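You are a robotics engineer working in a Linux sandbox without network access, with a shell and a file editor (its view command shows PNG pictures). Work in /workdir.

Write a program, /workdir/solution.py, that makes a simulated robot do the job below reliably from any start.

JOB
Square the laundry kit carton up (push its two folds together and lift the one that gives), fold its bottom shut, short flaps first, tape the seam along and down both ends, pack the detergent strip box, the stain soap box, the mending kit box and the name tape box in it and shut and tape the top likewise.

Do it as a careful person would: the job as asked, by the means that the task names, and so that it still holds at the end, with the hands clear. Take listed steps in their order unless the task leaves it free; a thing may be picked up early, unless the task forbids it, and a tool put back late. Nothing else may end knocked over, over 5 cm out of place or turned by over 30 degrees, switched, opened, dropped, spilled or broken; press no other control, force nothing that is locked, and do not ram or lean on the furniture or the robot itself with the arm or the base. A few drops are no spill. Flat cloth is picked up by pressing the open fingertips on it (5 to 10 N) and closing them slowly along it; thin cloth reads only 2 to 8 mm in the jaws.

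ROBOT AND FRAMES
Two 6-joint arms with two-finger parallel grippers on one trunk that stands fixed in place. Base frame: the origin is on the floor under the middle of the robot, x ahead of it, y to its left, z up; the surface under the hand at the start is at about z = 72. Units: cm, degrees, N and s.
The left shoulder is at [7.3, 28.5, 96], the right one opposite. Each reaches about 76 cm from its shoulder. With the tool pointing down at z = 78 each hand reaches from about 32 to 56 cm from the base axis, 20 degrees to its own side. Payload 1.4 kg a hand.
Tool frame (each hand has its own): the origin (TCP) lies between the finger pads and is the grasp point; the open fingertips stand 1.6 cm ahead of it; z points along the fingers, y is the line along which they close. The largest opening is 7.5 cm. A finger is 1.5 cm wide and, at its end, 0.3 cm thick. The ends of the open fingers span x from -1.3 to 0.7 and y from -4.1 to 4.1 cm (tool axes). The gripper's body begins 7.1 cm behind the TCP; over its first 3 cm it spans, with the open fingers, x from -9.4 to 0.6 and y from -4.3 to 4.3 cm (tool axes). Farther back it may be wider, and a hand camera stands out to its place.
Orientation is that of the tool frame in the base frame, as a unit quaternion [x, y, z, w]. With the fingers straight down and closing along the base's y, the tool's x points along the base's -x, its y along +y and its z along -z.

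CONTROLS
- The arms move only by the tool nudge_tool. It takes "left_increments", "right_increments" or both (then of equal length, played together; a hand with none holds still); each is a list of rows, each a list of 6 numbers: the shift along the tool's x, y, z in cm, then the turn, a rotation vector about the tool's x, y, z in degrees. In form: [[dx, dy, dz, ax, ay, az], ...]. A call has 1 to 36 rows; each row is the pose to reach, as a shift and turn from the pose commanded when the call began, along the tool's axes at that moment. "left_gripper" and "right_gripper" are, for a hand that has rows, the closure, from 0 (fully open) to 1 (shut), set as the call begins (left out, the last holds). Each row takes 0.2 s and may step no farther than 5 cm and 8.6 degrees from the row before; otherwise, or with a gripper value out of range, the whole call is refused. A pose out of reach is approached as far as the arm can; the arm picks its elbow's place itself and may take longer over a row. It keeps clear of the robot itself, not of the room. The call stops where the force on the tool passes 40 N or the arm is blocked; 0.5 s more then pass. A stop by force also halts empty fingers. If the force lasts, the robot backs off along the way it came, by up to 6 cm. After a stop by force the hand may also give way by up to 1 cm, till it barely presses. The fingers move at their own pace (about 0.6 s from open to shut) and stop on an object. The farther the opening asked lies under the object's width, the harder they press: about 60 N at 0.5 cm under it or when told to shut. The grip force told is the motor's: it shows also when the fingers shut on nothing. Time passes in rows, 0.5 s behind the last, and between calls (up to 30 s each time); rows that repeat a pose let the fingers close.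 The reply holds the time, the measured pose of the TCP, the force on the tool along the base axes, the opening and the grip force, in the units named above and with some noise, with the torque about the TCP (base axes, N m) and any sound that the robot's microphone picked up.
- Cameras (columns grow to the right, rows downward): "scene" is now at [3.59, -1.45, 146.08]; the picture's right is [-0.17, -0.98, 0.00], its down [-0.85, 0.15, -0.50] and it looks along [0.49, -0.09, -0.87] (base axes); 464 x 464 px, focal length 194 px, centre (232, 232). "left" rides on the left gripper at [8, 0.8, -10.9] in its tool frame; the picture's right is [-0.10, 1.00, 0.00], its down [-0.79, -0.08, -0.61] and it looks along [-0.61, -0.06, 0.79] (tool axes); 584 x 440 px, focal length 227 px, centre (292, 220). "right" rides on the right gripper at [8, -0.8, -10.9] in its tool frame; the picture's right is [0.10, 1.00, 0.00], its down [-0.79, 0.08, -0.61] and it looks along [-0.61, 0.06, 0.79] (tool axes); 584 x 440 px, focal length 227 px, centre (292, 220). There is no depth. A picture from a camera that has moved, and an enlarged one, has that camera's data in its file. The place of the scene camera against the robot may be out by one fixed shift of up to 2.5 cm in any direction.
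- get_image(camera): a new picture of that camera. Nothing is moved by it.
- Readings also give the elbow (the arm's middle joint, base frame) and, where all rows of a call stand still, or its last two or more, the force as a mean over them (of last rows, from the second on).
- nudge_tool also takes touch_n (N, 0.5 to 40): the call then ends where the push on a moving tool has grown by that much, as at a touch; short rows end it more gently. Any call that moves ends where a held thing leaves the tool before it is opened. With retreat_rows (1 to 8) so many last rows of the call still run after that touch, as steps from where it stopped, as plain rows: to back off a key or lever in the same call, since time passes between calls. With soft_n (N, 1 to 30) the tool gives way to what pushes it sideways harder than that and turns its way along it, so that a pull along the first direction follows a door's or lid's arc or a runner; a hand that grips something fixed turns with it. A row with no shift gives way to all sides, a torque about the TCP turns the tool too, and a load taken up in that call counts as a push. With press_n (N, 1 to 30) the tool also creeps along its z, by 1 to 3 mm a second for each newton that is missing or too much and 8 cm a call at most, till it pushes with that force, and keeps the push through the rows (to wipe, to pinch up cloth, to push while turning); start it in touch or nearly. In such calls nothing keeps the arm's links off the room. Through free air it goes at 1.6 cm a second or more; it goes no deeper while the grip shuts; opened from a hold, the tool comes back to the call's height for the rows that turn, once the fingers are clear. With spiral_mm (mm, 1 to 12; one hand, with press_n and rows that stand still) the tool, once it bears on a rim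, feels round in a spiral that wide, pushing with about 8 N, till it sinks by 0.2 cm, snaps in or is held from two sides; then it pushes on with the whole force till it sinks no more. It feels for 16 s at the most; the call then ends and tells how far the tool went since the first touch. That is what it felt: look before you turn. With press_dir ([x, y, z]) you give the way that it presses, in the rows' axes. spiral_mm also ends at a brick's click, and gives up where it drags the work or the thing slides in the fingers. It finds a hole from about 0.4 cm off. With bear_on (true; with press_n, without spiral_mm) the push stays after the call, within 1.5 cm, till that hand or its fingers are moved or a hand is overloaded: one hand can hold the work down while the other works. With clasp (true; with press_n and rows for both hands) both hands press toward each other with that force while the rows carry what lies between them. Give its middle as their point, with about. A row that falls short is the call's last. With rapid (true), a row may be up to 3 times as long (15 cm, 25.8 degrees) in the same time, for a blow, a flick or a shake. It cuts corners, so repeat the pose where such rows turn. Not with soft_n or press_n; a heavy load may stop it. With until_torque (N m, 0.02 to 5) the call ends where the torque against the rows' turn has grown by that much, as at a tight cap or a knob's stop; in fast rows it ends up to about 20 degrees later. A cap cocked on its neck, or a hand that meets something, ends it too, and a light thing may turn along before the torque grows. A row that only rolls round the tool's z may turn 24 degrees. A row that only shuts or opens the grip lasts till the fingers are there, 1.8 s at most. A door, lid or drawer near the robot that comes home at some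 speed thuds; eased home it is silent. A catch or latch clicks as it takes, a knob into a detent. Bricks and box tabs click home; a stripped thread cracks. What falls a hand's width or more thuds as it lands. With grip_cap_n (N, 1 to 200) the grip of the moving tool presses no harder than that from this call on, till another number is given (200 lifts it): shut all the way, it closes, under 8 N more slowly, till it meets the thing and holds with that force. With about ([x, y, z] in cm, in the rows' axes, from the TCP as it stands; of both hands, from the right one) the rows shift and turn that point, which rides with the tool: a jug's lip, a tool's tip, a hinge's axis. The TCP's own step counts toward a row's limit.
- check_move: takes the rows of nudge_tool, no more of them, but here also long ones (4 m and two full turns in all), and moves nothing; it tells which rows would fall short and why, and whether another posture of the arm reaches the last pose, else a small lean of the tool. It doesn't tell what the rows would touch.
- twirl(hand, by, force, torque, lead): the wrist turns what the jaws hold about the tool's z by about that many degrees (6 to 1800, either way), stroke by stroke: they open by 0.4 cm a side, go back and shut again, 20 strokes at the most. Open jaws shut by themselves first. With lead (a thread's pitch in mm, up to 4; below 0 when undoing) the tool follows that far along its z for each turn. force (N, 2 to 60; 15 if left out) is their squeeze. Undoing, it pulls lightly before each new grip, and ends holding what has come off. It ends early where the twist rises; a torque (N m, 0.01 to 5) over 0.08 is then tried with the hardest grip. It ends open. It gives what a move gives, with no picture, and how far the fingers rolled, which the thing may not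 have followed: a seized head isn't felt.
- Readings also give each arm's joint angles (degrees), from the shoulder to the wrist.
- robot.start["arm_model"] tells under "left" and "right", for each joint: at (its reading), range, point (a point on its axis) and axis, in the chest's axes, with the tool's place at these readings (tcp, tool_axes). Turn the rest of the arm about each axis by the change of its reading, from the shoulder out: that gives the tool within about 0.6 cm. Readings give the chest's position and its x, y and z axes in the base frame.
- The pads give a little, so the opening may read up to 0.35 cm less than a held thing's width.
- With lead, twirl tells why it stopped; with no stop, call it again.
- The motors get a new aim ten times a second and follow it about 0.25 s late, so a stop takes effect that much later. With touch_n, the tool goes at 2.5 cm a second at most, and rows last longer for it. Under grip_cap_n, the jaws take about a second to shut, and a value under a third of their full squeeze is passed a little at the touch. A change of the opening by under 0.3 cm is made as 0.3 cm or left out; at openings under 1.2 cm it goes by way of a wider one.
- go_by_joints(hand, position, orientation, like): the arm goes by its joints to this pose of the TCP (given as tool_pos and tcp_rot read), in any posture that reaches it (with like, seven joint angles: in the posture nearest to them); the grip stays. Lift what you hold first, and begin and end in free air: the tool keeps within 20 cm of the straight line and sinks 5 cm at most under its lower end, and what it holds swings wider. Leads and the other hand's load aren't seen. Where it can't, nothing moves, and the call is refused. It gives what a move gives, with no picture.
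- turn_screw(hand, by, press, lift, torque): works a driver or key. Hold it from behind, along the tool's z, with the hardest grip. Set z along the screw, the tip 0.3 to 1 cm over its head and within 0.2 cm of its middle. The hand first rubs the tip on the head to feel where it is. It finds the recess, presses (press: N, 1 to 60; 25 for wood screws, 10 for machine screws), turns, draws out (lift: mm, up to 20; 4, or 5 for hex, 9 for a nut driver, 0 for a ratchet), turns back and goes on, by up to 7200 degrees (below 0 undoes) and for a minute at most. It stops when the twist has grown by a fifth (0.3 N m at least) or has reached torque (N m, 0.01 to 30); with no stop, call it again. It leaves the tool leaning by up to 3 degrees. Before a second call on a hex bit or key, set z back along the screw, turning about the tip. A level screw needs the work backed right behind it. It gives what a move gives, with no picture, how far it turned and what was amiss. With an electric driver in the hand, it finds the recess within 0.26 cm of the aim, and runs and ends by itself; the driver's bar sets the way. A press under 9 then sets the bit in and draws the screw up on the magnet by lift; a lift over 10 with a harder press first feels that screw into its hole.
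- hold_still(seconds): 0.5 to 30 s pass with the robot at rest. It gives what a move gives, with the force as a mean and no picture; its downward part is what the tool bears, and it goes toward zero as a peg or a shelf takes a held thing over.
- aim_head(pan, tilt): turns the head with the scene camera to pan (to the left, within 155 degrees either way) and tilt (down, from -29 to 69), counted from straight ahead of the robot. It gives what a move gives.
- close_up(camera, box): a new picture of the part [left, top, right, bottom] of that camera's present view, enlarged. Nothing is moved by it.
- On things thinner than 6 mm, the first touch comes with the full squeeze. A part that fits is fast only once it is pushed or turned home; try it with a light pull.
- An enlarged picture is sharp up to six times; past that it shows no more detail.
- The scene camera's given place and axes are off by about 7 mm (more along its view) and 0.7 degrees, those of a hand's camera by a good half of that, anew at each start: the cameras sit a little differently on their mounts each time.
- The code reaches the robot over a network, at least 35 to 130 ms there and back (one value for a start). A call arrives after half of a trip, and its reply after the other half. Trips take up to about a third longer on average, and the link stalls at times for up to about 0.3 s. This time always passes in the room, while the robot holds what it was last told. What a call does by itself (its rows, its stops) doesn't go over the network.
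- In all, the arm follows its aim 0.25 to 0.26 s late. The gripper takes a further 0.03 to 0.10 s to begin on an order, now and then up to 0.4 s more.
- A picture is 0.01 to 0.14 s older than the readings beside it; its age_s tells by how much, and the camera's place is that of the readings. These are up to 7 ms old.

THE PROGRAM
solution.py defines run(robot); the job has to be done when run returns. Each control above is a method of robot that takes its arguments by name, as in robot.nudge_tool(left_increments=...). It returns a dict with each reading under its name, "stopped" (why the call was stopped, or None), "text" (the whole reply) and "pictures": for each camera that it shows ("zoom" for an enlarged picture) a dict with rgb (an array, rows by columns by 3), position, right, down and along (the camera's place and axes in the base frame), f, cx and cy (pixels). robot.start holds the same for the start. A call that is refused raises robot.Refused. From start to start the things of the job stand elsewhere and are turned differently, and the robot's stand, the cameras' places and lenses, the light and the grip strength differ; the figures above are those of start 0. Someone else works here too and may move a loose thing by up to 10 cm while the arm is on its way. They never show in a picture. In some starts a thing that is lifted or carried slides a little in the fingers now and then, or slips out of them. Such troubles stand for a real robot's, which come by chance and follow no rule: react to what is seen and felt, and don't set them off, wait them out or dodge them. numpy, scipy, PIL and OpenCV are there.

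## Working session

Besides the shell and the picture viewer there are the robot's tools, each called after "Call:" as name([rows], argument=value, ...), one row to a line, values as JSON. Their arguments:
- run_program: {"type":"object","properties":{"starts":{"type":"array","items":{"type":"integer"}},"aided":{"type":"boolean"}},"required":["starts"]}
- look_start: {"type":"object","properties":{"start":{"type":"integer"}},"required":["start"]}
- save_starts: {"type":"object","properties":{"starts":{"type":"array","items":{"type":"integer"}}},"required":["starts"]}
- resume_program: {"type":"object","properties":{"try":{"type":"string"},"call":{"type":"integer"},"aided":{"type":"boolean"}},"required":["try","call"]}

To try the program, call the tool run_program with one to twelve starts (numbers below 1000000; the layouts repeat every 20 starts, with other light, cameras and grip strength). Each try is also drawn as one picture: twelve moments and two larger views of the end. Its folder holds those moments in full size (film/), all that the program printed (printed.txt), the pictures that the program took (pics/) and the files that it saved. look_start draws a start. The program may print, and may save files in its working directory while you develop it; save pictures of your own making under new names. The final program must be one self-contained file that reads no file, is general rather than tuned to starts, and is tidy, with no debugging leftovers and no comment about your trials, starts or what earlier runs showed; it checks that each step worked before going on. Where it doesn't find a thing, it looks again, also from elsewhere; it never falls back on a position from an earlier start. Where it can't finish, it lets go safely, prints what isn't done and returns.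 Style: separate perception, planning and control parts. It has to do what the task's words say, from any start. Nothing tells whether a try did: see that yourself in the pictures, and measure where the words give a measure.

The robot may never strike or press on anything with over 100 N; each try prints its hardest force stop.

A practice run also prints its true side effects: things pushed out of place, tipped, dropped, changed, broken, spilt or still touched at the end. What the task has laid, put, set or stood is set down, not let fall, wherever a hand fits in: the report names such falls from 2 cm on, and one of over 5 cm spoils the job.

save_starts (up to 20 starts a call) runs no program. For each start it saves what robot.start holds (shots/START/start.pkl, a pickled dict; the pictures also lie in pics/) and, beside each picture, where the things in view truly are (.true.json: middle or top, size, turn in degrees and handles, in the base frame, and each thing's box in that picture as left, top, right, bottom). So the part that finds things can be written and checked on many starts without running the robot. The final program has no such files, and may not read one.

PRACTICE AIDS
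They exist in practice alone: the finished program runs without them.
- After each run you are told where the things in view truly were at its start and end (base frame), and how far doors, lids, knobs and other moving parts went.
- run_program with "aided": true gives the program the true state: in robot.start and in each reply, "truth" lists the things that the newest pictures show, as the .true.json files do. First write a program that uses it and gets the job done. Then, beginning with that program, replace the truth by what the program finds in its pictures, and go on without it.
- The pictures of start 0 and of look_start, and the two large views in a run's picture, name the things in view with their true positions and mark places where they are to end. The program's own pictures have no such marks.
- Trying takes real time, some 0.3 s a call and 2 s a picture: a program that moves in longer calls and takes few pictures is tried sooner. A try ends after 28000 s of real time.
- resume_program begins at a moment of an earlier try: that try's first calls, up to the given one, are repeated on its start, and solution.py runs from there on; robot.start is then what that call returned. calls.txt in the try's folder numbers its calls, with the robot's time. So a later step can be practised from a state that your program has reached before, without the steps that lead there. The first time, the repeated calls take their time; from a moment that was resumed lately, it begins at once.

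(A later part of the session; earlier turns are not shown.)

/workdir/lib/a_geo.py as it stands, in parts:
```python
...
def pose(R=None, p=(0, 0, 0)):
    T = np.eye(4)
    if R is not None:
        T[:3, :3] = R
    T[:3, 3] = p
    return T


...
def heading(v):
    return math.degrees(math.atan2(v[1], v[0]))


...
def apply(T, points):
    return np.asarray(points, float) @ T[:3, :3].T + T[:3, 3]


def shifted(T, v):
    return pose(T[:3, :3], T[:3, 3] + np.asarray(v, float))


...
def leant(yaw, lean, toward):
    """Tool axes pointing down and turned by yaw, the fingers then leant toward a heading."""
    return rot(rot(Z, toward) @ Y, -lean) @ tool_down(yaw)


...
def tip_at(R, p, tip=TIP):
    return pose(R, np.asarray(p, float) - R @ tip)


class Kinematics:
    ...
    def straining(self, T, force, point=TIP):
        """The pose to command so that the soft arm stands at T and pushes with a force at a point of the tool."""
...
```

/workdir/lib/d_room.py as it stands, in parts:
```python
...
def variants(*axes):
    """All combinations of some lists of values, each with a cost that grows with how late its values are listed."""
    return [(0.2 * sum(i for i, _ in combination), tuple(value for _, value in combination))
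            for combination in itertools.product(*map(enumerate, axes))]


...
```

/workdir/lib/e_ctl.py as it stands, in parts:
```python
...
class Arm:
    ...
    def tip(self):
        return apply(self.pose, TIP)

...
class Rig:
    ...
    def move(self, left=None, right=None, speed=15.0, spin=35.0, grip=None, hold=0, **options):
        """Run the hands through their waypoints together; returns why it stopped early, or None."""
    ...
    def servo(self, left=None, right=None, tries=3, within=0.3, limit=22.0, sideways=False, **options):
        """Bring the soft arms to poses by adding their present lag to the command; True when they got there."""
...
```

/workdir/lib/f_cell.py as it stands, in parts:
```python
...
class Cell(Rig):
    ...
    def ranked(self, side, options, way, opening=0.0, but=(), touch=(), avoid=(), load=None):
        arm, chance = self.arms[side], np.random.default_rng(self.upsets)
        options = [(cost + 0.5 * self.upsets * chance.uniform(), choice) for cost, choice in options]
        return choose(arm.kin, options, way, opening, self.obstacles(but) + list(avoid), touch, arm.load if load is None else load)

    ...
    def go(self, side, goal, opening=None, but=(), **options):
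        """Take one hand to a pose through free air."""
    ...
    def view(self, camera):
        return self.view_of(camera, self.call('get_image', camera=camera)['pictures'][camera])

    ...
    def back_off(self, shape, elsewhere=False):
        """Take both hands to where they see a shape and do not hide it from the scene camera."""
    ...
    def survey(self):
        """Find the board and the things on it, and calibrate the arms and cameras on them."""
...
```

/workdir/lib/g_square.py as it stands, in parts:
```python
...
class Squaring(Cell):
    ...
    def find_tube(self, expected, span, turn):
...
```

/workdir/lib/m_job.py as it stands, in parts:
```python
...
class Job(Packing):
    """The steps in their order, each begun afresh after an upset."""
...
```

View /workdir/v/m.png

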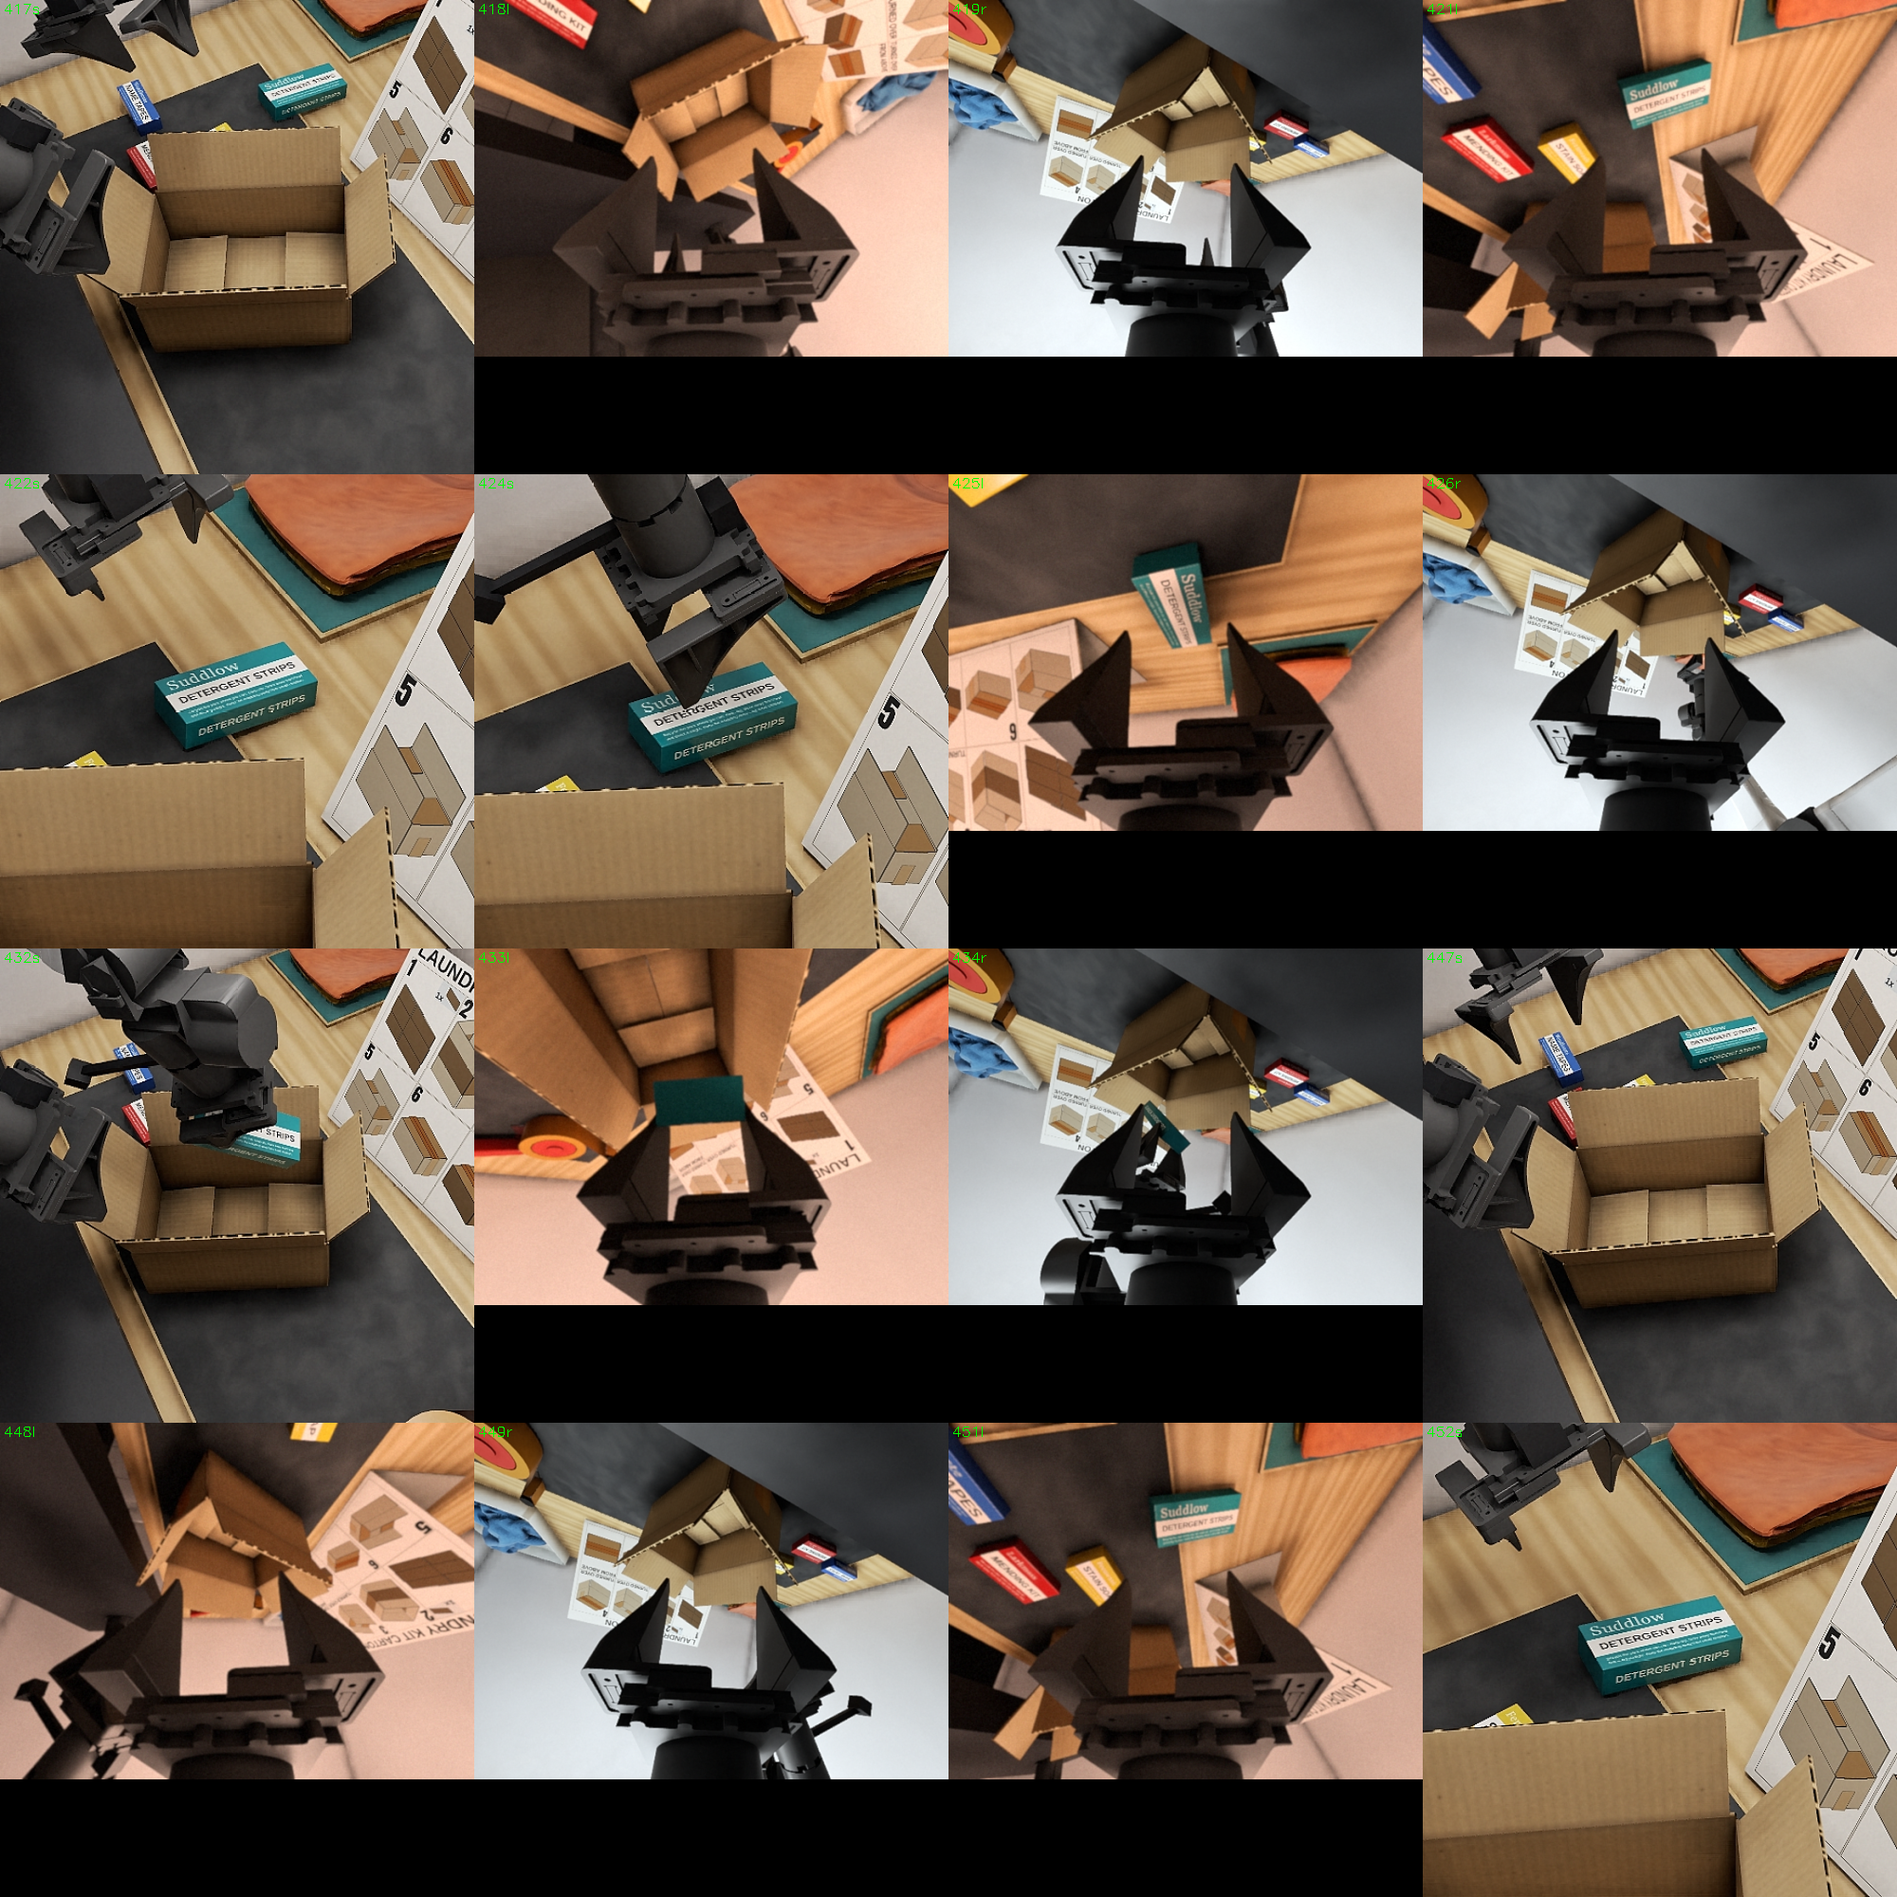

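```bash
cd /workdir && free -m; cat /sys/fs/cgroup/memory.max /sys/fs/cgroup/memory.peak /sys/fs/cgroup/memory.events 2>/dev/null; for d in runs/139_*; do echo $d $(stat -c %y $d/log.txt $d/film | cut -c12-19); done; df -h /workdir | tail -1; cat lib/c_see.py
```

```text
               total        used        free      shared  buff/cache   available
Mem:            3984         428        3455          13         369        3556
Swap:              0           0           0
runs/139_start20 02:46:20 02:46:49
runs/139_start29 03:39:23 03:40:14
runs/139_start30 04:35:32 04:37:05
runs/139_start31 03:22:31 03:23:17
runs/139_start33 03:25:51 03:26:37
runs/139_start39 02:36:27 02:39:44
runs/139_start41 03:10:13 03:10:46
runs/139_start42 03:03:09 03:03:33
runs/139_start43 03:24:47 03:25:34
runs/139_start44 03:26:23 03:27:09
runs/139_start46 03:25:31 03:26:12
runs/139_start47 03:17:04 03:17:38
/dev/vda        252G   14G   68G  17% /


# ======================================================================================
# Perception: pictures, and models fitted to their edges
# ======================================================================================

def band(value, low, high, soft):
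    return np.clip(np.minimum(value - low, high - value) / soft + 0.5, 0, 1)


def camera_pose(picture):
    return pose(squared(np.column_stack([picture['right'], picture['down'], picture['along']])), picture['position'])


def hidden(eye, points, T, half):
    """Which points lie behind one of some boxes, seen from the eye."""
    origin = (eye - T[:, :3, 3])[:, None] @ T[:, :3, :3]
    way = unit(points - eye) @ T[:, :3, :3] + 1e-9
    a, b = (0.03 - half[:, None] - origin) / way, (half[:, None] - 0.03 - origin) / way
    enter, leave = np.minimum(a, b).max(-1), np.maximum(a, b).min(-1)
    return ((enter < leave) & (enter > 0) & (enter < np.linalg.norm(points - eye, axis=-1) - 0.25)).any(0)


class View:
    """A picture with its camera; `robot` lists clusters of balls that may hide things."""
    TURNS = 16
    DOUBT = np.array([0.2, 0.2, 0.2, 0.4, 0.4, 0.4])

    def __init__(self, picture, robot=(), T=None):
        self.rgb = np.ascontiguousarray(picture['rgb'], dtype=np.uint8)
        self.T = camera_pose(picture) if T is None else T
        self.f, self.centre = picture['f'], np.array([picture['cx'], picture['cy']]) - 0.5
        self.size = np.array(self.rgb.shape[1::-1])
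        self.tone = cv2.GaussianBlur(np.log(self.rgb.astype(np.float32) + 40), (0, 0), 0.7)
        grid = np.stack(np.meshgrid(*(np.arange(1.5, n, 4) for n in self.size)), -1)
        covered = hidden(self.T[:3, 3], self.T[:3, 3] + 500 * self.rays(grid.reshape(-1, 2)), PLATFORM.T[None], PLATFORM.half[None])
        self.clear = cv2.resize((~covered).reshape(grid.shape[:2]).astype(np.uint8), self.rgb.shape[1::-1])
        for balls in robot:
            self.blot(balls)
        self.clear = cv2.erode(self.clear, np.ones((7, 7), np.uint8), borderValue=0)
        self.doubt = self.DOUBT
        self.coupling = None
        self.cache, self.maps = {}, {}

    def blot(self, balls):
        ring = np.array([[cos(a), sin(a), 0] for a in range(0, 360, 30)])
        p = apply(inv(self.T), balls[:, :3])
        ahead = p[:, 2] > 1.5
        if ahead.any():
            p = (p[ahead, None] + ring * balls[ahead, 3, None, None] * 1.1).reshape(-1, 3)
            pixels = np.clip(p[:, :2] / p[:, 2:] * self.f + self.centre, -4000, 4000)
            cv2.fillConvexPoly(self.clear, cv2.convexHull(pixels.astype(np.int32)), 0)

    def project(self, points, T=None):
        p = apply(inv(self.T if T is None else T), points)
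        return p[..., :2] / np.maximum(p[..., 2:], 1e-3) * self.f + self.centre

    def look_up(self, image, pixels, *layer):
        u = np.clip(np.rint(pixels), 0, self.size - 1).astype(int)
        return image[(*layer, u[..., 1], u[..., 0])]

    def rays(self, pixels):
        d = (np.asarray(pixels, float) - self.centre) / self.f
        return unit(np.concatenate([d, np.ones(d.shape[:-1] + (1,))], -1)) @ self.T[:3, :3].T

    def shows(self, points):
        """Which points are in the picture and not behind the robot."""
        return self.look_up(self.clear, self.project(points)) > 0

    def scale(self, point):
        """Pixels per cm at a point."""
        return self.f / max(np.linalg.norm(np.asarray(point) - self.T[:3, 3]), 5.0)

    def colour(self, names):
        """For each pixel, how well it has one of the named colours (0 to 1)."""
        if 'hsv' not in self.cache:
            rgb = cv2.GaussianBlur(self.rgb.astype(np.float32), (0, 0), 0.8) + 1
            top = rgb.max(-1)
            grey = rgb[(rgb.min(-1) > 0.75 * top) & (top > 35) & (top < 245)]
            if len(grey) > 500:
                rgb /= np.median(grey / grey.mean(1, keepdims=True), 0)
            self.cache['hsv'] = cv2.split(cv2.cvtColor(rgb / 255, cv2.COLOR_RGB2HSV))
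        hue, sat, val = self.cache['hsv']
        for name in names:
            if name not in self.cache:
                (h0, h1), sats, vals = PALETTE[name]
                self.cache[name] = (band((hue - h0 + 20) % 360 - 20, 0, h1 - h0, 5) if h1 > h0 else 1) * \
                    band(sat, *sats, 0.08) * band(val, *vals, 0.06)
        return np.max([self.cache[name] for name in names], 0)

    def evidence(self, colours, reach):
        """Maps (0 to 255), one for each way that an outline's outside can face, of an edge within `reach` pixels that has
        the colours on its inside; the last map is that of the colours."""
        key = (colours, reach)
        if key not in self.maps:
            if 'edges' not in self.cache:
                gx, gy = (cv2.Sobel(self.tone, cv2.CV_32F, i, 1 - i, scale=0.125) for i in (1, 0))
                xx, yy, xy = (gx * gx).sum(-1), (gy * gy).sum(-1), (gx * gy).sum(-1)
                size = np.sqrt((xx - yy) ** 2 + 4 * xy * xy) + 1e-9
                self.cache['edges'] = np.clip((np.sqrt(size) - 0.012) / 0.05, 0, 1), (xx - yy) / size, 2 * xy / size
            strength, c2, s2 = self.cache['edges']
            inside, maps = self.colour(colours), []
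            disc = cv2.getStructuringElement(cv2.MORPH_ELLIPSE, (2 * reach + 1,) * 2)
            for angle in np.arange(self.TURNS) * 360 / self.TURNS:
                fitting = np.clip((c2 * cos(2 * angle) + s2 * sin(2 * angle) - 0.6) / 0.25, 0, 1)
                behind = np.roll(inside, (round(3 * sin(angle)), round(3 * cos(angle))), (0, 1))
                edges = cv2.blur((strength * fitting * behind).astype(np.float32), (3, 3))
                maps.append(cv2.blur(cv2.dilate(np.minimum(1.5 * edges, 1), disc), (reach | 1,) * 2))
            self.maps = {**dict(list(self.maps.items())[-1:]), key: (255 * np.array(maps + [inside])).astype(np.uint8)}
        return self.maps[key]

    def edges(self, pixels, normals, reach):
        """How far along each normal the nearest clear edge lies, and how clear it is."""
        steps = np.arange(-reach - 2, reach + 3, dtype=np.float32)
        across = pixels[:, None] + normals[:, None] * steps[:, None]
        profile = 0
        for side in (-2.5, -1.2, 0, 1.2, 2.5):
            grid = (across + side * normals[:, None, ::-1] * [1, -1]).astype(np.float32)
            profile = profile + cv2.remap(self.tone, grid, None, cv2.INTER_LINEAR, borderMode=cv2.BORDER_REPLICATE) / 5
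        slope = np.linalg.norm(profile[:, 2:] - profile[:, :-2], axis=-1) / 2
        a, b, c = slope[:, :-2], slope[:, 1:-1], slope[:, 2:]
        clear = np.clip(b - 0.008, 0, None) / (b + 0.04) * ((b >= a) & (b > c))
        best = np.arange(len(pixels)), np.argmax(clear * np.exp(-(steps[2:-2] / reach) ** 2), 1)
        fine = (a[best] - c[best]) / (2 * np.minimum(a[best] + c[best] - 2 * b[best], -1e-6))
        return steps[2:-2][best[1]] + np.clip(fine, -0.5, 0.5), clear[best]


PALETTE = {'dark': ((0, 0), (-1, 0.3), (-1, 0.52)),
           'card': ((22, 48), (0.27, 0.8), (0.1, 2)),
           'amber': ((20, 44), (0.62, 2), (0.12, 2)),
           'red': ((340, 372), (0.22, 2), (0.15, 2)),
           'yellow': ((43.5, 66), (0.33, 2), (0.15, 2)),
           'teal': ((165, 198), (0.22, 2), (0.1, 2)),
           'blue': ((208, 240), (0.28, 2), (0.12, 2))}

BOX_EDGES = [(axis, (axis + 1) % 3, (axis + 2) % 3, a, b) for axis in range(3) for a in (-1, 1) for b in (-1, 1)]


class Outline:
    """Points on the edges and faces of a shape that a view shows; they ride on the shape's parts."""

    def __init__(self, shape, view, others=(), spacing=1.0, whole=False):
        T, half = shape.parts()
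        eye, step = view.T[:3, 3], shape.SPACING * spacing
        rings, edges, faces = shape.rings(), [], []
        for i in sorted(set(range(len(T))) - {ring[0] for ring in rings} - set(shape.SHINY)):
            local, h = apply(inv(T[i]), eye), half[i]
            for k, m, n, a, b in BOX_EDGES:
                facing = int(a * local[m] > h[m]) + int(b * local[n] > h[n])
                if h[k] > 0.5 and (facing == 1 or (facing == 2 and min(h[m], h[n]) > 0.5)):
                    count = max(1, round(2 * h[k] / step))
                    rows = np.zeros((count, 10))
                    rows[:, 1 + k] = (np.arange(count) + 0.5) / count * 2 * (h[k] - 0.2) - (h[k] - 0.2)
                    rows[:, 0], rows[:, 1 + m], rows[:, 1 + n], rows[:, 4 + k] = i, a * h[m], b * h[n], 1
                    rows[:, 7 + m], rows[:, 7 + n] = a * h[m], b * h[n]
                    edges.append(rows)
            k = int(np.argmin(h))
            grid = np.array([[a, b] for a in (-0.7, 0, 0.7) for b in (-0.7, 0, 0.7)])
            faces.append(np.column_stack([np.full(9, i), np.insert(grid, k, np.sign(local[k]), 1) * h]))
        for i, height, radius in rings:
            local, angles = apply(inv(T[i]), eye), np.linspace(0, 360, round(6.3 * radius / step), endpoint=False)
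            rows = np.array([[i, radius * cos(a), radius * sin(a), height, -sin(a), cos(a), 0, cos(a), sin(a), 0] for a in angles])
            edges.append(rows[(local[2] / height > 1) | ((rows[:, 7:] @ local > radius) & (radius > half[i, 0]))])
        hiding = [np.concatenate(each) for each in zip((T, half), *(other.parts() for other in others))]

        def visible(rows):
            points = self.on(T, rows)
            return rows[~hidden(eye, points, *hiding) & (whole | view.shows(points))]

        self.edge, self.face = visible(np.vstack(edges)), visible(np.vstack(faces))
        self.points, self.inner = self.on(T, self.edge), self.on(T, self.face)
        turn = T[self.edge[:, 0].astype(int), :3, :3]
        self.along, self.out = ((turn @ self.edge[:, k:k + 3, None])[..., 0] for k in (4, 7))
        self.pixels = view.project(self.points)
        self.normals = self.facing(view, self.points, self.along, unit(self.out))

    @staticmethod
    def on(T, rows):
        T = T[rows[:, 0].astype(int)]
        return (T[:, :3, :3] @ rows[:, 1:4, None])[..., 0] + T[:, :3, 3]

    @staticmethod
    def facing(view, points, along, out):
        pixels = view.project(points)
        normals = unit((view.project(points + 0.1 * along) - pixels + 1e-9)[..., ::-1] * [1, -1])
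        return normals * np.where(((view.project(points + 0.1 * out) - pixels) * normals).sum(-1, keepdims=True) < 0, -1, 1)


def agreement(shape, views, within, shifts=np.zeros((1, 3)), others=(), spacing=1.5, parts=None):
    """For each shift of a shape, the evidence summed over its visible points, and their number."""
    total, count = np.zeros(len(shifts)), np.zeros(len(shifts))
    for view in views:
        line = Outline(shape, view, others, spacing, whole=True)
        reach = int(np.clip(2 ** round(math.log2(within * view.scale(shape.foot[:3, 3]))), 1, 16))
        maps = view.evidence(shape.COLOURS, reach)
        turn = np.rint(np.arctan2(line.normals[:, 1], line.normals[:, 0]) * View.TURNS / (2 * np.pi)).astype(int) % View.TURNS
        layers, points = np.concatenate([turn, np.full(len(line.inner), View.TURNS)]), np.vstack([line.points, line.inner])
        if parts is not None:
            chosen = np.isin(np.concatenate([line.edge[:, 0], line.face[:, 0]]), parts)
            layers, points = layers[chosen], points[chosen]
        pixels = view.project(points + shifts[:, None])
        seen = view.look_up(view.clear, pixels)
        total += (view.look_up(maps, pixels, layers) * seen).sum(1) / 255
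        count += seen.sum(1)
    return total, count


def quality(shape, views, within=0.25, others=(), parts=None):
    """The mean evidence for a shape where it stands."""
    total, count = agreement(shape, views, within, others=others, spacing=1.0, parts=parts)
    return float(total[0] / (count[0] + 8))


def search(shape, views, span, turn, step, within=None, others=(), keep=1):
    """The likeliest places for a shape within `span` cm (along its own x and y) and `turn` degrees of where it is."""
    axes = [np.linspace(-s, s, 2 * math.ceil(s / step) + 1) for s in np.broadcast_to(span, 2)]
    shifts = np.stack([*np.meshgrid(*axes), np.zeros((len(axes[1]), len(axes[0])))], -1).reshape(-1, 3) @ shape.foot[:3, :3].T
    radius = np.linalg.norm(shape.bounds()[1][:2])
    yaws = shape['yaw'] + np.linspace(-turn, turn, 2 * math.ceil(math.radians(turn) * radius / step / 1.5) + 1)
    merit = []
    for yaw in yaws:
        total, count = agreement(shape.changed(yaw=yaw), views, within or 0.7 * step, shifts, others, 2.0)
        merit.append(total - 0.35 * count)
    merit, found = np.array(merit), []
    for _ in range(keep):
        i, j = np.unravel_index(np.argmax(merit), merit.shape)
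        found.append(shape.changed(x=shape['x'] + shifts[j, 0], y=shape['y'] + shifts[j, 1], yaw=yaws[i]))
        near = np.hypot(np.radians(yaws - yaws[i])[:, None] * radius / 1.5, np.linalg.norm(shifts - shifts[j], axis=1))
        merit[near < 2.5 * step] = -np.inf
    return found


def corrected(T, error):
    """A camera's pose after a shift and a turn, both along the base's axes."""
    return pose(spun(error[3:]) @ T[:3, :3], T[:3, 3] + error[:3])


def refine(shapes, doubts, views, reaches=(8, 6, 4, 3, 2), others=(), common=(), errors=None):
    """Fit shapes to the edges in the views, each camera giving way within its doubt.

    `doubts` names each shape's free parameters with their spreads. `common` holds the spreads of errors that act on
    the cameras through their `coupling`. Returns the shapes, those errors and each camera's whole error."""
    free = [(i, name, spread) for i, doubt in enumerate(doubts) for name, spread in doubt.items()]
    spreads = np.concatenate([[spread for *_, spread in free], common] + [view.doubt for view in views])
    shared, n = slice(len(free), len(free) + len(common)), len(spreads)
    maps = np.zeros((len(views), 6, n))
    for v, view in enumerate(views):
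        maps[v, :, shared.stop + 6 * v:shared.stop + 6 * v + 6] = np.eye(6)
        if len(common):
            maps[v, :, shared] = view.coupling
    change, given = np.zeros(n), [view.T for view in views]
    if errors is not None:
        change[shared.stop:] = np.ravel(errors)

    def moved():
        now = [shape.changed() for shape in shapes]
        for (i, name, _), amount in zip(free, change):
            now[i].values[name] += amount
        return now

    for reach in reaches:
        now = moved()
        nudged = [now[i].changed(**{name: now[i][name] + 0.05}).parts()[0] for i, name, _ in free]
        rows, offsets, weights = [np.zeros((0, n))], [[]], [[]]
        for view, T, to_camera in zip(views, given, maps):
            view.T = corrected(T, to_camera @ change)
            for i, shape in enumerate(now):
                line = Outline(shape, view, [*now[:i], *now[i + 1:], *others])
                if not len(line.points):
                    continue

                def slope(points):
                    return ((view.project(points) - line.pixels) * line.normals).sum(-1) / 0.05

                turns = np.cross(math.radians(0.05) * np.eye(3)[:, None], line.points - view.T[:3, 3])
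                J = np.vstack([slope(line.points - 0.05 * np.eye(3)[:, None]), slope(line.points - turns)]).T @ to_camera
                for k in range(len(free)):
                    if free[k][0] == i:
                        J[:, k] = slope(Outline.on(nudged[k], line.edge))
                offset, clear = view.edges(line.pixels, line.normals, reach)
                own = view.look_up(view.colour(shape.COLOURS), line.pixels + line.normals * (offset[:, None] - 2.5))
                rows.append(J)
                offsets.append(offset)
                weights.append(clear * (0.15 + 0.85 * own))
            view.T = T
        J, offset, weight, step = np.vstack(rows), np.concatenate(offsets), np.concatenate(weights), np.zeros(n)
        for scale in (1.0, 0.6, 0.35, 0.3):
            width = max(scale * reach, 0.8)
            w = weight / (1 + ((offset - J @ step) / width) ** 2) ** 2 / (2 + width * width)
            step = np.linalg.solve((J.T * w) @ J + np.diag(spreads ** -2.0), (J.T * w) @ offset - change / spreads ** 2)
        change += step
    return moved(), change[shared], maps @ change


def unexplained(tries, part, view, board):
    """For shapes that differ in one part, how much of their colour shows beside each, where the board should."""
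    T, half = (np.array(each) for each in zip(*(shape.parts() for shape in tries)))
    points = np.vstack([apply(at, half[0, part] * np.linspace([-0.8, 0, 0.7], [0.8, 0, 0.7], 4)) for at in T[:, part]])
    eye = view.T[:3, 3]
    floor = eye + (points - eye) * (BOARD_Z - eye[2]) / np.minimum(points[:, 2:] - eye[2], -0.1)
    backed = (np.abs(apply(inv(board.foot), floor)) < board.parts()[1] + Z).all(1) & view.shows(points)
    colour = view.look_up(view.colour(tries[0].COLOURS), view.project(points)) * backed
    return np.array([colour @ ~hidden(eye, floor, at, size + 0.3) for at, size in zip(T, half)])


def scan(shape, name, values, views, part=None, board=None):
    """The shape with that value of one parameter which the views bear out best; it may be judged by one part alone."""
    tries = [shape.changed(**{name: value}) for value in values]
    sums = [agreement(each, views, 0.35, spacing=1.0, parts=part and [part]) for each in tries]
    merit = np.array([total[0] - 0.4 * count[0] for total, count in sums])
    if part:
        merit -= sum(unexplained(tries, part, view, board) for view in views)
    return tries[int(np.argmax(merit))]


def taped(lid, views):
    """For points along the far part of a shut lid's seam: whether they are seen, and a band unlike the card on them."""
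    points = np.array([[[x, y, PLY] for y in (-0.9, 0.9, -5.8, -4.6, 4.6, 5.8)] for x in np.linspace(5.4, 10.2, 9)])
    seen, banded = np.zeros((2, len(points)), bool)
    for view in views:
        lab = cv2.cvtColor(cv2.GaussianBlur(view.rgb, (0, 0), 1), cv2.COLOR_RGB2LAB)
        for aside in (-0.9, 0, 0.9):
            places = apply(lid, points + aside * Y)
            colours, shown = view.look_up(lab, view.project(places)) * [0.4, 1, 1], view.shows(places)
            contrast = np.linalg.norm(colours[:, :2, None] - colours[:, None, 2:], axis=-1).min(1)
            judged = shown[:, :2].all(1) & (shown[:, 2:].sum(1) > 1)
            seen |= judged
            banded |= judged & ((contrast > 5) | ~shown[:, 2:]).all(1)
    return seen, banded


def fitted(shape, views, span, turn, others=(), **doubts):
    """A shape found within `span` cm and `turn` degrees of where it is expected, and the quality of the fit."""
    step = min(1.6, 1.6 * shape.SPACING)
    shape = search(shape, views, span, turn, step, others=others)[0]
    shape = search(shape, views, step, min(turn, 8), step / 3, others=others)[0]
    given = [view.T for view in views]
    (shape,), _, errors = refine([shape], [dict(x=1, y=1, yaw=4, **doubts)], views, (6, 5, 4, 3, 2), others)
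    for view, error in zip(views, errors):
        view.T = corrected(view.T, error)
    rating = quality(shape, views, others=others)
    for view, T in zip(views, given):
        view.T = T
    return shape, rating
```

```bash
cd /workdir && cp -r lib lib_bak21 && grep -n "def leant" -A8 lib/a_geo.py && grep -n "def straining" -A14 lib/a_geo.py && grep -n "def edges" -A14 lib/b_shapes.py && cat > lib/x3.py <<'EOF'
def run(robot):
    g = Job(robot); g.survey()
    def tp(n):
        g.view('scene'); t = g.truth.get(n); return None if t is None else (np.round(t['centre'], 1).tolist(), round(t['yaw']))
    def drag(side, thing, name, local, vec, force):
        arm = g.arms[side]; p = apply(thing.foot, local); az = heading(p[:2] - arm.kin.base)
        way = lambda yaw, lean, toward: [tip_at(leant(yaw, lean, toward), p + s * np.array(vec) + up * Z) for s, up in ((0, 4), (0, 0), (0.5, 0), (1, 0))]
        _, left, c, _ = g.ranked(side, variants(az + np.array([0, 45, -45, 90, -90]), (10, 22, 34, 45), (az, az - 45 * arm.way, 180)), way, but=[thing])[0]
        w = way(*c); print(name, side, round(left, 1), np.round(c), 'before', tp(name), 'vec', np.round(vec, 1), force)
        if left < -0.5: return
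        g.go(side, w[0], 0.0); g.servo(**{side: shifted(w[1], 1.8 * Z)}, tries=2, speed=6)
        g.move(**{side: shifted(arm.aim, -3.2 * Z)}, speed=2, touch_n=5)
        lag = arm.aim[:3, 3] - arm.pose[:3, 3] + np.clip(arm.tip[2] - p[2], -0.8, 0.8) * Z
        g.move(**{side: arm.kin.straining(shifted(w[1], lag), -force * Z)}, speed=2, hold=1); t0 = arm.tip.copy(); f0 = arm.force.round()
        g.move(**{side: [arm.kin.straining(shifted(T, lag), -force * Z) for T in w[2:]]}, speed=3, hold=2)
        print('   tip moved', (arm.tip - t0).round(1), f0, arm.force.round())
        g.move(**{side: shifted(arm.pose, 6 * Z)}, speed=8); g.back_off(thing)
        print('   after', tp(name))
    B = g.board.foot
    if abs(g.board['yaw']) > 20:
        drag('right', g.carton, 'c', [-4, -2, 1.3], 7 * B[:3, 1] + 3 * B[:3, 0], 4)
        g.find_tube(g.carton, 10, 20)
        drag('right', g.carton, 'c', [-8, -2, 1.3], 5 * B[:3, 0], 8)
        p = g.packets['stain soap box']; drag('left', p, p.name, [0, 0, 2 * p.half[2]], [-6, 6, 0], 2)
    else:
        for n, v, f in (('name tape box', [7, 0, 0], 2), ('detergent strip box', [3, 6, 0], 5), ('mending kit box', [0, 4, 0], 0)):
            p = g.packets[n]; drag('left', p, n, [0, 0, 2 * p.half[2]], v, f)
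EOF
./mkj x3; sed -n '/fill/,/fold/p' $(ls -d runs/13[0-6]_start21 | tail -1)/log.txt | cut -c1-150 | grep -A6 "pack name" | head
```

```text
134:def leant(yaw, lean, toward):
135-    """Tool axes pointing down and turned by yaw, the fingers then leant toward a heading."""
136-    return rot(rot(Z, toward) @ Y, -lean) @ tool_down(yaw)
137-
138-
139-def bulge(R, toward, height):
140-    """How far the shut fingers stand out beyond their tip, toward a wall that rises `height` above the tip."""
141-    points = (SHUT - TIP) @ R.T
142-    return float((points[points[:, 2] <= max(height, 1.0)] @ toward).max())
241:    def straining(self, T, force, point=TIP):
242-        """The pose to command so that the soft arm stands at T and pushes with a force at a point of the tool."""
243-        q = self.solve(T)
244-        if np.isnan(q).any():
245-            return T
246-        points, axes, tool = self.chain(q)
247-        torques = np.cross(axes, apply(T, point) - points) @ np.asarray(force, float) / 100
248-        return self.forward(q + torques / self.STIFFNESS) @ inv(tool) @ T
52:    def edges(self):
53-        """The squared radius at which it rubs on the board, and where it can be pushed along: (point, direction, height there)."""
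54-        half = self.bounds()[1]
55-        return half[:2] @ half[:2] / 3.5, [(np.cross(normal, Z) * half * share - normal * half, normal, 2 * half[2])
56-                                           for normal in (X, -X, Y, -Y) for share in np.linspace(-0.84, 0.84, 13)]
57-
58-
59-class Board(Shape):
60-    """The black face of the work board; x points away from the robot."""
61-    COLOURS = ('dark',)
62-    SPACING = 2.5
63-
64-    def parts(self):
65-        return (self.foot @ pose(p=[0, 0, -0.01]))[None], np.array([[16.5, 43.5, 0.01]])
66-
--
169:    def edges(self):
170-        roll = [(5.45 * out, -out, 5.5) for out in (rot(Z, angle) @ X for angle in (50, 70, 90, 110, 130, 150, 235, 255))]
171-        handle = [(np.array([x, -2.6 + 1.15 * side, 0]), -side * Y, 4.2) for x in (-9, -12, -15) for side in (1, -1)]
172-        mirror = np.array([1, self.up[2], 1])
173-        return 35.0, [(point * mirror, normal * mirror, top) for point, normal, top in roll + handle]
174-
175-    def balls(self):
176-        return placed(self.frame, self.BALLS)ls: cannot access 'runs/13[0-6]_start21': No such file or directory
sed: can't read /log.txt: No such file or directory
```

Call:
run_program(starts=[20,21], aided=true)

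```text
start 20: the program ran to its end; ended at 128 s after 62 calls; force stops 0; side effects: none; picture: runs/140_start20/film.png
truly, at the start (base frame, cm): laundry kit carton middle [34.5, -21.4, 73.1], turned -137.0 degrees; detergent strip box middle [51.0, -18.0, 74.3], turned -47.0 degrees; laundry kit carton inside top [31.5, -18.1, 80.7], turned -137.0 degrees; stain soap box middle [59.0, -6.1, 74.4], turned 102.0 degrees; mending kit box middle [43.9, -6.5, 74.0], turned 53.0 degrees; name tape box middle [51.1, 6.4, 74.1], turned 61.0 degrees; laundry kit carton left bottom flap middle [31.3, -12.8, 73.7], turned to 0.0 degrees (shut 90.0, open 0.0); laundry kit carton front bottom flap middle [28.4, -14.9, 73.1], turned to 0.0 degrees (shut 90.0, open 0.0); laundry kit carton back wall middle [23.6, -31.6, 74.0], turned to 178.0 degrees (shut 90.0, open 0.0); black work board middle [29.0, -27.9, 72.4], turned -137.0 degrees; laundry kit carton back top flap middle [29.7, -38.1, 74.0], turned to 0.0 degrees (shut 90.0, open 0.0); laundry kit carton back bottom flap middle [17.5, -25.2, 74.0], turned to 0.0 degrees (shut 90.0, open 0.0); laundry kit carton left wall middle [37.1, -19.0, 73.7], turned to 2.0 degrees (shut 90.0, open 0.0); laundry kit carton front top flap middle [40.6, -27.8, 73.1], turned to 0.0 degrees (shut 90.0, open 0.0); laundry kit carton left top flap middle [42.9, -25.1, 73.7], turned to 0.0 degrees (shut 90.0, open 0.0); carton leaflet middle [55.5, -48.4, 85.3], turned -142.0 degrees
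truly, at the end (base frame, cm): laundry kit carton middle [35.3, -21.3, 73.1], turned -133.0 degrees; detergent strip box middle [51.3, -17.7, 74.3], turned -46.0 degrees; laundry kit carton inside top [32.0, -18.2, 80.7], turned -133.0 degrees; stain soap box middle [58.6, -5.8, 74.4], turned 101.0 degrees; mending kit box middle [43.9, -6.5, 74.0], turned 53.0 degrees; name tape box middle [51.1, 6.4, 74.1], turned 61.0 degrees; laundry kit carton left bottom flap middle [31.5, -12.9, 73.7], turned to 0.0 degrees (shut 90.0, open 0.0); laundry kit carton left wall middle [37.7, -18.7, 73.7], turned to 2.0 degrees (shut 90.0, open 0.0); laundry kit carton front bottom flap middle [28.8, -15.2, 73.1], turned to 0.0 degrees (shut 90.0, open 0.0); laundry kit carton left top flap middle [43.8, -24.6, 73.7], turned to 0.0 degrees (shut 90.0, open 0.0); laundry kit carton front top flap middle [41.7, -27.4, 73.1], turned to 0.1 degrees (shut 90.0, open 0.0); black work board middle [29.0, -27.9, 72.4], turned -137.0 degrees; laundry kit carton back bottom flap middle [18.5, -26.1, 74.0], turned to 0.0 degrees (shut 90.0, open 0.0); carton leaflet middle [55.5, -48.4, 85.3], turned -142.0 degrees; laundry kit carton back wall middle [25.0, -32.2, 74.0], turned to 178.0 degrees (shut 90.0, open 0.0); laundry kit carton back top flap middle [31.5, -38.3, 74.0], turned to 0.1 degrees (shut 90.0, open 0.0)
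truly, parts that move: laundry kit carton left bottom flap turns from 90 (shut) to 0 (open) degrees: 0 at the start, 0 to 0 on the way, 0 at the end; laundry kit carton front bottom flap turns from 90 (shut) to 0 (open) degrees: 0 at the start, 0 to 0 on the way, 0 at the end; laundry kit carton back wall turns from 90 (shut) to 0 (open) degrees: 178 at the start, 178 to 178 on the way, 178 at the end; laundry kit carton back top flap turns from 90 (shut) to 0 (open) degrees: 0 at the start, 0 to 0.1 on the way, 0.1 at the end; laundry kit carton back bottom flap turns from 90 (shut) to 0 (open) degrees: 0 at the start, 0 to 0 on the way, 0 at the end; laundry kit carton left wall turns from 90 (shut) to 0 (open) degrees: 2 at the start, 2 to 2 on the way, 2 at the end; laundry kit carton front top flap turns from 90 (shut) to 0 (open) degrees: 0 at the start, 0 to 0.1 on the way, 0.1 at the end; laundry kit carton left top flap turns from 90 (shut) to 0 (open) degrees: 0 at the start, 0 to 0 on the way, 0 at the end
c right 4.0 [ -3.  22. 180.] before ([34.5, -21.4, 73.1], -137) vec [7.3 2.3 0. ] 4
   tip moved [ 7.3  2.1 -0.1] [0. 1. 4.] [-3. -1.  1.]
   after ([35.3, -21.0, 73.1], -136)
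c right 4.0 [ 34.  22. 180.] before ([35.3, -21.0, 73.1], -136) vec [ 3.3 -3.8  0. ] 8
   tip moved [ 3.1 -3.  -0. ] [0. 1. 7.] [-2.  1.  4.]
   after ([35.3, -21.3, 73.1], -133)
stain soap box left 2.0 [-36.  45. -36.] before ([59.0, -6.1, 74.4], 102) vec [-6  6  0] 2
   tip moved [-6.7  6.5 -0.8] [-2.  1.  1.] [ 1. -1. -1.]
   after ([58.6, -5.8, 74.4], 101)

start 21: the program ran to its end; ended at 111 s after 47 calls; force stops 0; side effects: none; picture: runs/140_start21/film.png
truly, at the start (base frame, cm): laundry kit carton middle [29.7, -7.3, 73.1], turned -92.0 degrees; detergent strip box middle [41.5, 12.1, 74.3], turned -155.0 degrees; laundry kit carton inside top [25.2, -7.2, 80.7], turned -92.0 degrees; stain soap box middle [26.6, 25.6, 74.4], turned -90.0 degrees; mending kit box middle [29.8, 14.7, 74.0], turned -103.0 degrees; name tape box middle [19.8, 24.6, 74.1], turned 100.0 degrees; laundry kit carton left wall middle [29.8, -3.8, 73.7], turned to 2.0 degrees (shut 90.0, open 0.0); laundry kit carton left top flap middle [38.3, -4.1, 73.7], turned to 0.0 degrees (shut 90.0, open 0.0); laundry kit carton front top flap middle [38.6, -7.6, 73.1], turned to 0.0 degrees (shut 90.0, open 0.0); black work board middle [30.4, -15.9, 72.4], turned -92.0 degrees; laundry kit carton back wall middle [29.2, -22.3, 74.0], turned to 178.0 degrees (shut 90.0, open 0.0); laundry kit carton left bottom flap middle [21.3, -3.6, 73.7], turned to 0.0 degrees (shut 90.0, open 0.0); laundry kit carton front bottom flap middle [20.8, -7.1, 73.1], turned to 0.0 degrees (shut 90.0, open 0.0); laundry kit carton back top flap middle [38.1, -22.6, 74.0], turned to 0.0 degrees (shut 90.0, open 0.0); laundry kit carton back bottom flap middle [20.3, -22.0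, 74.0], turned to 0.0 degrees (shut 90.0, open 0.0); carton leaflet middle [65.2, -17.9, 85.3], turned -86.0 degrees
truly, at the end (base frame, cm): laundry kit carton middle [29.7, -7.3, 73.1], turned -92.0 degrees; detergent strip box middle [41.7, 12.3, 74.3], turned -155.0 degrees; laundry kit carton inside top [25.2, -7.2, 80.7], turned -92.0 degrees; stain soap box middle [26.6, 25.6, 74.4], turned -90.0 degrees; mending kit box middle [29.8, 14.9, 74.0], turned -104.0 degrees; name tape box middle [19.8, 24.6, 74.1], turned 100.0 degrees; laundry kit carton left top flap middle [38.3, -4.1, 73.7], turned to 0.0 degrees (shut 90.0, open 0.0); laundry kit carton left wall middle [29.8, -3.8, 73.7], turned to 2.0 degrees (shut 90.0, open 0.0); laundry kit carton front top flap middle [38.6, -7.6, 73.1], turned to 0.0 degrees (shut 90.0, open 0.0); black work board middle [30.4, -15.9, 72.4], turned -92.0 degrees; laundry kit carton left bottom flap middle [21.3, -3.6, 73.7], turned to 0.0 degrees (shut 90.0, open 0.0); laundry kit carton front bottom flap middle [20.8, -7.1, 73.1], turned to 0.0 degrees (shut 90.0, open 0.0); laundry kit carton back top flap middle [38.1, -22.6, 74.0], turned to 0.0 degrees (shut 90.0, open 0.0); laundry kit carton back wall middle [29.2, -22.3, 74.0], turned to 178.0 degrees (shut 90.0, open 0.0); laundry kit carton back bottom flap middle [20.3, -22.0, 74.0], turned to 0.0 degrees (shut 90.0, open 0.0); carton leaflet middle [65.2, -17.9, 85.3], turned -86.0 degrees
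truly, parts that move: laundry kit carton left wall turns from 90 (shut) to 0 (open) degrees: 2 at the start, 2 to 2 on the way, 2 at the end; laundry kit carton left top flap turns from 90 (shut) to 0 (open) degrees: 0 at the start, 0 to 0 on the way, 0 at the end; laundry kit carton front top flap turns from 90 (shut) to 0 (open) degrees: 0 at the start, 0 to 0 on the way, 0 at the end; laundry kit carton back wall turns from 90 (shut) to 0 (open) degrees: 178 at the start, 178 to 178 on the way, 178 at the end; laundry kit carton left bottom flap turns from 90 (shut) to 0 (open) degrees: 0 at the start, 0 to 0 on the way, 0 at the end; laundry kit carton front bottom flap turns from 90 (shut) to 0 (open) degrees: 0 at the start, 0 to 0 on the way, 0 at the end; laundry kit carton back top flap turns from 90 (shut) to 0 (open) degrees: 0 at the start, 0 to 0 on the way, 0 at the end; laundry kit carton back bottom flap turns from 90 (shut) to 0 (open) degrees: 0 at the start, 0 to 0 on the way, 0 at the end
name tape box left -0.7 [-20.  10. 180.] before ([19.8, 24.6, 74.1], 100) vec [7 0 0] 2
detergent strip box left 4.0 [-26.  22. -26.] before ([41.5, 12.1, 74.3], -155) vec [3 6 0] 5
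   tip moved [ 2.1  6.1 -0.4] [-2. -0.  7.] [-1. -1.  1.]
   after ([41.7, 12.3, 74.3], -155)
mending kit box left 1.9 [-32.  10. -32.] before ([29.8, 14.7, 74.0], -103) vec [0 4 0] 0
   tip moved [-0.   3.6  0. ] [-1.  0.  2.] [ 0. -1.  1.]
   after ([29.8, 14.9, 74.0], -104)
```

```bash
cd /workdir && for d in $(ls -d runs/1[2-3]*_start21 runs/1[2-3]*_start1 2>/dev/null | tail -3); do echo $d; grep -A5 "pack name" $d/log.txt 2>/dev/null | cut -c1-150 | head -12; done; grep -h "robot's body" runs/139*/log.txt | wc -l; for d in runs/139*; do echo $d $(grep -c "robot's body" $d/log.txt) $(grep -c "other arm" $d/log.txt) $(grep -c "trying again" $d/log.txt) $(grep -c slipped $d/log.txt) $(grep -c shove $d/log.txt); done; sed -n '/^HAND_BALLS/,/^def leant/p;/^def hand_balls/,/^$/p' lib/a_geo.py | head -50; grep -n "def balls" -A22 lib/a_geo.py
```

```text
runs/120_start21
  pack name  -0.8 (0, 1.3, 12, -7)
#556 L p=20.2,24.9,79.7 c=20.2,24.9,79.7 F=0,-1,0 w=5.58 Bb=90 Bt=-18 Fb=90 Ft=-19 Lb=92 Lt=-28 Rt=-29  STOP row 12: the arm would meet the robot's bo
#560 L p=19.4,25.0,80.1 c=19.4,25.0,80.1 F=1,1,-0 w=5.58  STOP ow 3: the arm would meet the robot's body; short by 0.8 cm and q=[ 30.  14. 137.  50.  
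#564 L p=19.5,24.9,83.2 c=19.5,24.9,83.2 F=1,-0,-0 w=5.58  STOP ow 1: the arm would meet the robot's body; short by 1.1 cm and q=[ 30.   9. 134.  58. 
#566 L p=19.5,24.9,83.7 c=19.5,24.9,83.7 F=-0,0,-1 w=5.58  STOP ow 1: the arm would meet the robot's body; short by 1.0 cm and q=[ 30.   8. 133.  59. 
#573 L p=19.4,25.1,78.0 c=19.4,25.1,78.0 F=-1,0,-0 w=5.58  STOP ow 2: the arm would meet the robot's body; short by 0.9 cm and q=[ 31.  17. 139.  44. 
--
  pack name  -0.8 (0, 0, 6, -7)
#590 L p=20.0,23.7,80.9 c=20.0,23.7,80.9 F=1,0,-0 w=5.58  STOP row 27: the arm would meet the robot's body; short by 0.3 cm a q=[ 16.  10. 136.  55.  
#598 L p=19.3,25.3,79.3 c=19.3,25.3,79.3 F=0,-0,-0 w=5.58  STOP ow 1: the arm would meet the robot's body; short by 1.0 cm and q=[ 16.   6. 144.  52. 
the name tape box was not gripped; trying again
  pack name  -0.6 (180, 0, 0, -7)
runs/138_start1
41
runs/139_start20 2 0 0 0 6
runs/139_start29 0 0 0 0 21
runs/139_start30 1 1 9 0 9
runs/139_start31 0 0 3 3 0
runs/139_start33 0 0 1 1 0
runs/139_start39 0 0 0 0 0
runs/139_start41 38 0 8 0 9
runs/139_start42 0 1 1 0 0
runs/139_start43 0 6 1 0 0
runs/139_start44 0 3 0 0 0
runs/139_start46 0 0 3 2 0
runs/139_start47 0 0 0 0 0
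HAND_BALLS = 2 * len(FINGER) + len(PALM)


def hand_balls(opening):
def hand_balls(opening):
    """Balls (x, y, z, radius) that fill the hand, the fingers' ends first."""
    """Balls (x, y, z, radius) that fill the hand, the fingers' ends first."""
    finger = FINGER + [0, opening / 2, 0, 0]
    finger = FINGER + [0, opening / 2, 0, 0]
    return np.vstack([np.stack([finger, finger * [1, -1, 1, 1]], 1).reshape(-1, 4), PALM])
    return np.vstack([np.stack([finger, finger * [1, -1, 1, 1]], 1).reshape(-1, 4), PALM])



def limbs(balls):
    """An arm's balls in convex groups; the first three are what its own camera sees of it."""
    return [balls[0:14:2], balls[1:14:2], balls[14:20], balls[20:23], balls[[19, 23, 24, 25]], balls[25:30], balls[29:32]]


def placed(T, balls):
    centres = balls[:, :3] @ np.swapaxes(T[..., :3, :3], -1, -2) + T[..., None, :3, 3]
    return np.concatenate([centres, np.broadcast_to(balls[:, 3:], centres.shape[:-1] + (1,))], -1)


def tool_down(yaw=0.0, lean=0.0, tilt=0.0):
    """Tool axes pointing down, the fingers leant forward and tilted to the left, then turned by yaw."""
    return rot(Z, yaw) @ rot(X, tilt) @ rot(Y, 180 - lean)


def leant(yaw, lean, toward):
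234:    def balls(self, q, opening=0.0, load=None):
235-        """Balls that fill the hand, the arm and what it holds."""
236-        M = self.motions(np.nan_to_num(q))
237-        tool = M[..., 5, :, :] @ self.home
238-        parts = [placed(tool, hand_balls(opening))] + [placed(M[..., i, :, :], balls) for i, balls in self.links]
239-        return np.concatenate(parts + ([] if load is None else [placed(tool, load)]), -2)
240-
241-    def straining(self, T, force, point=TIP):
242-        """The pose to command so that the soft arm stands at T and pushes with a force at a point of the tool."""
243-        q = self.solve(T)
244-        if np.isnan(q).any():
245-            return T
246-        points, axes, tool = self.chain(q)
247-        torques = np.cross(axes, apply(T, point) - points) @ np.asarray(force, float) / 100
248-        return self.forward(q + torques / self.STIFFNESS) @ inv(tool) @ T
```

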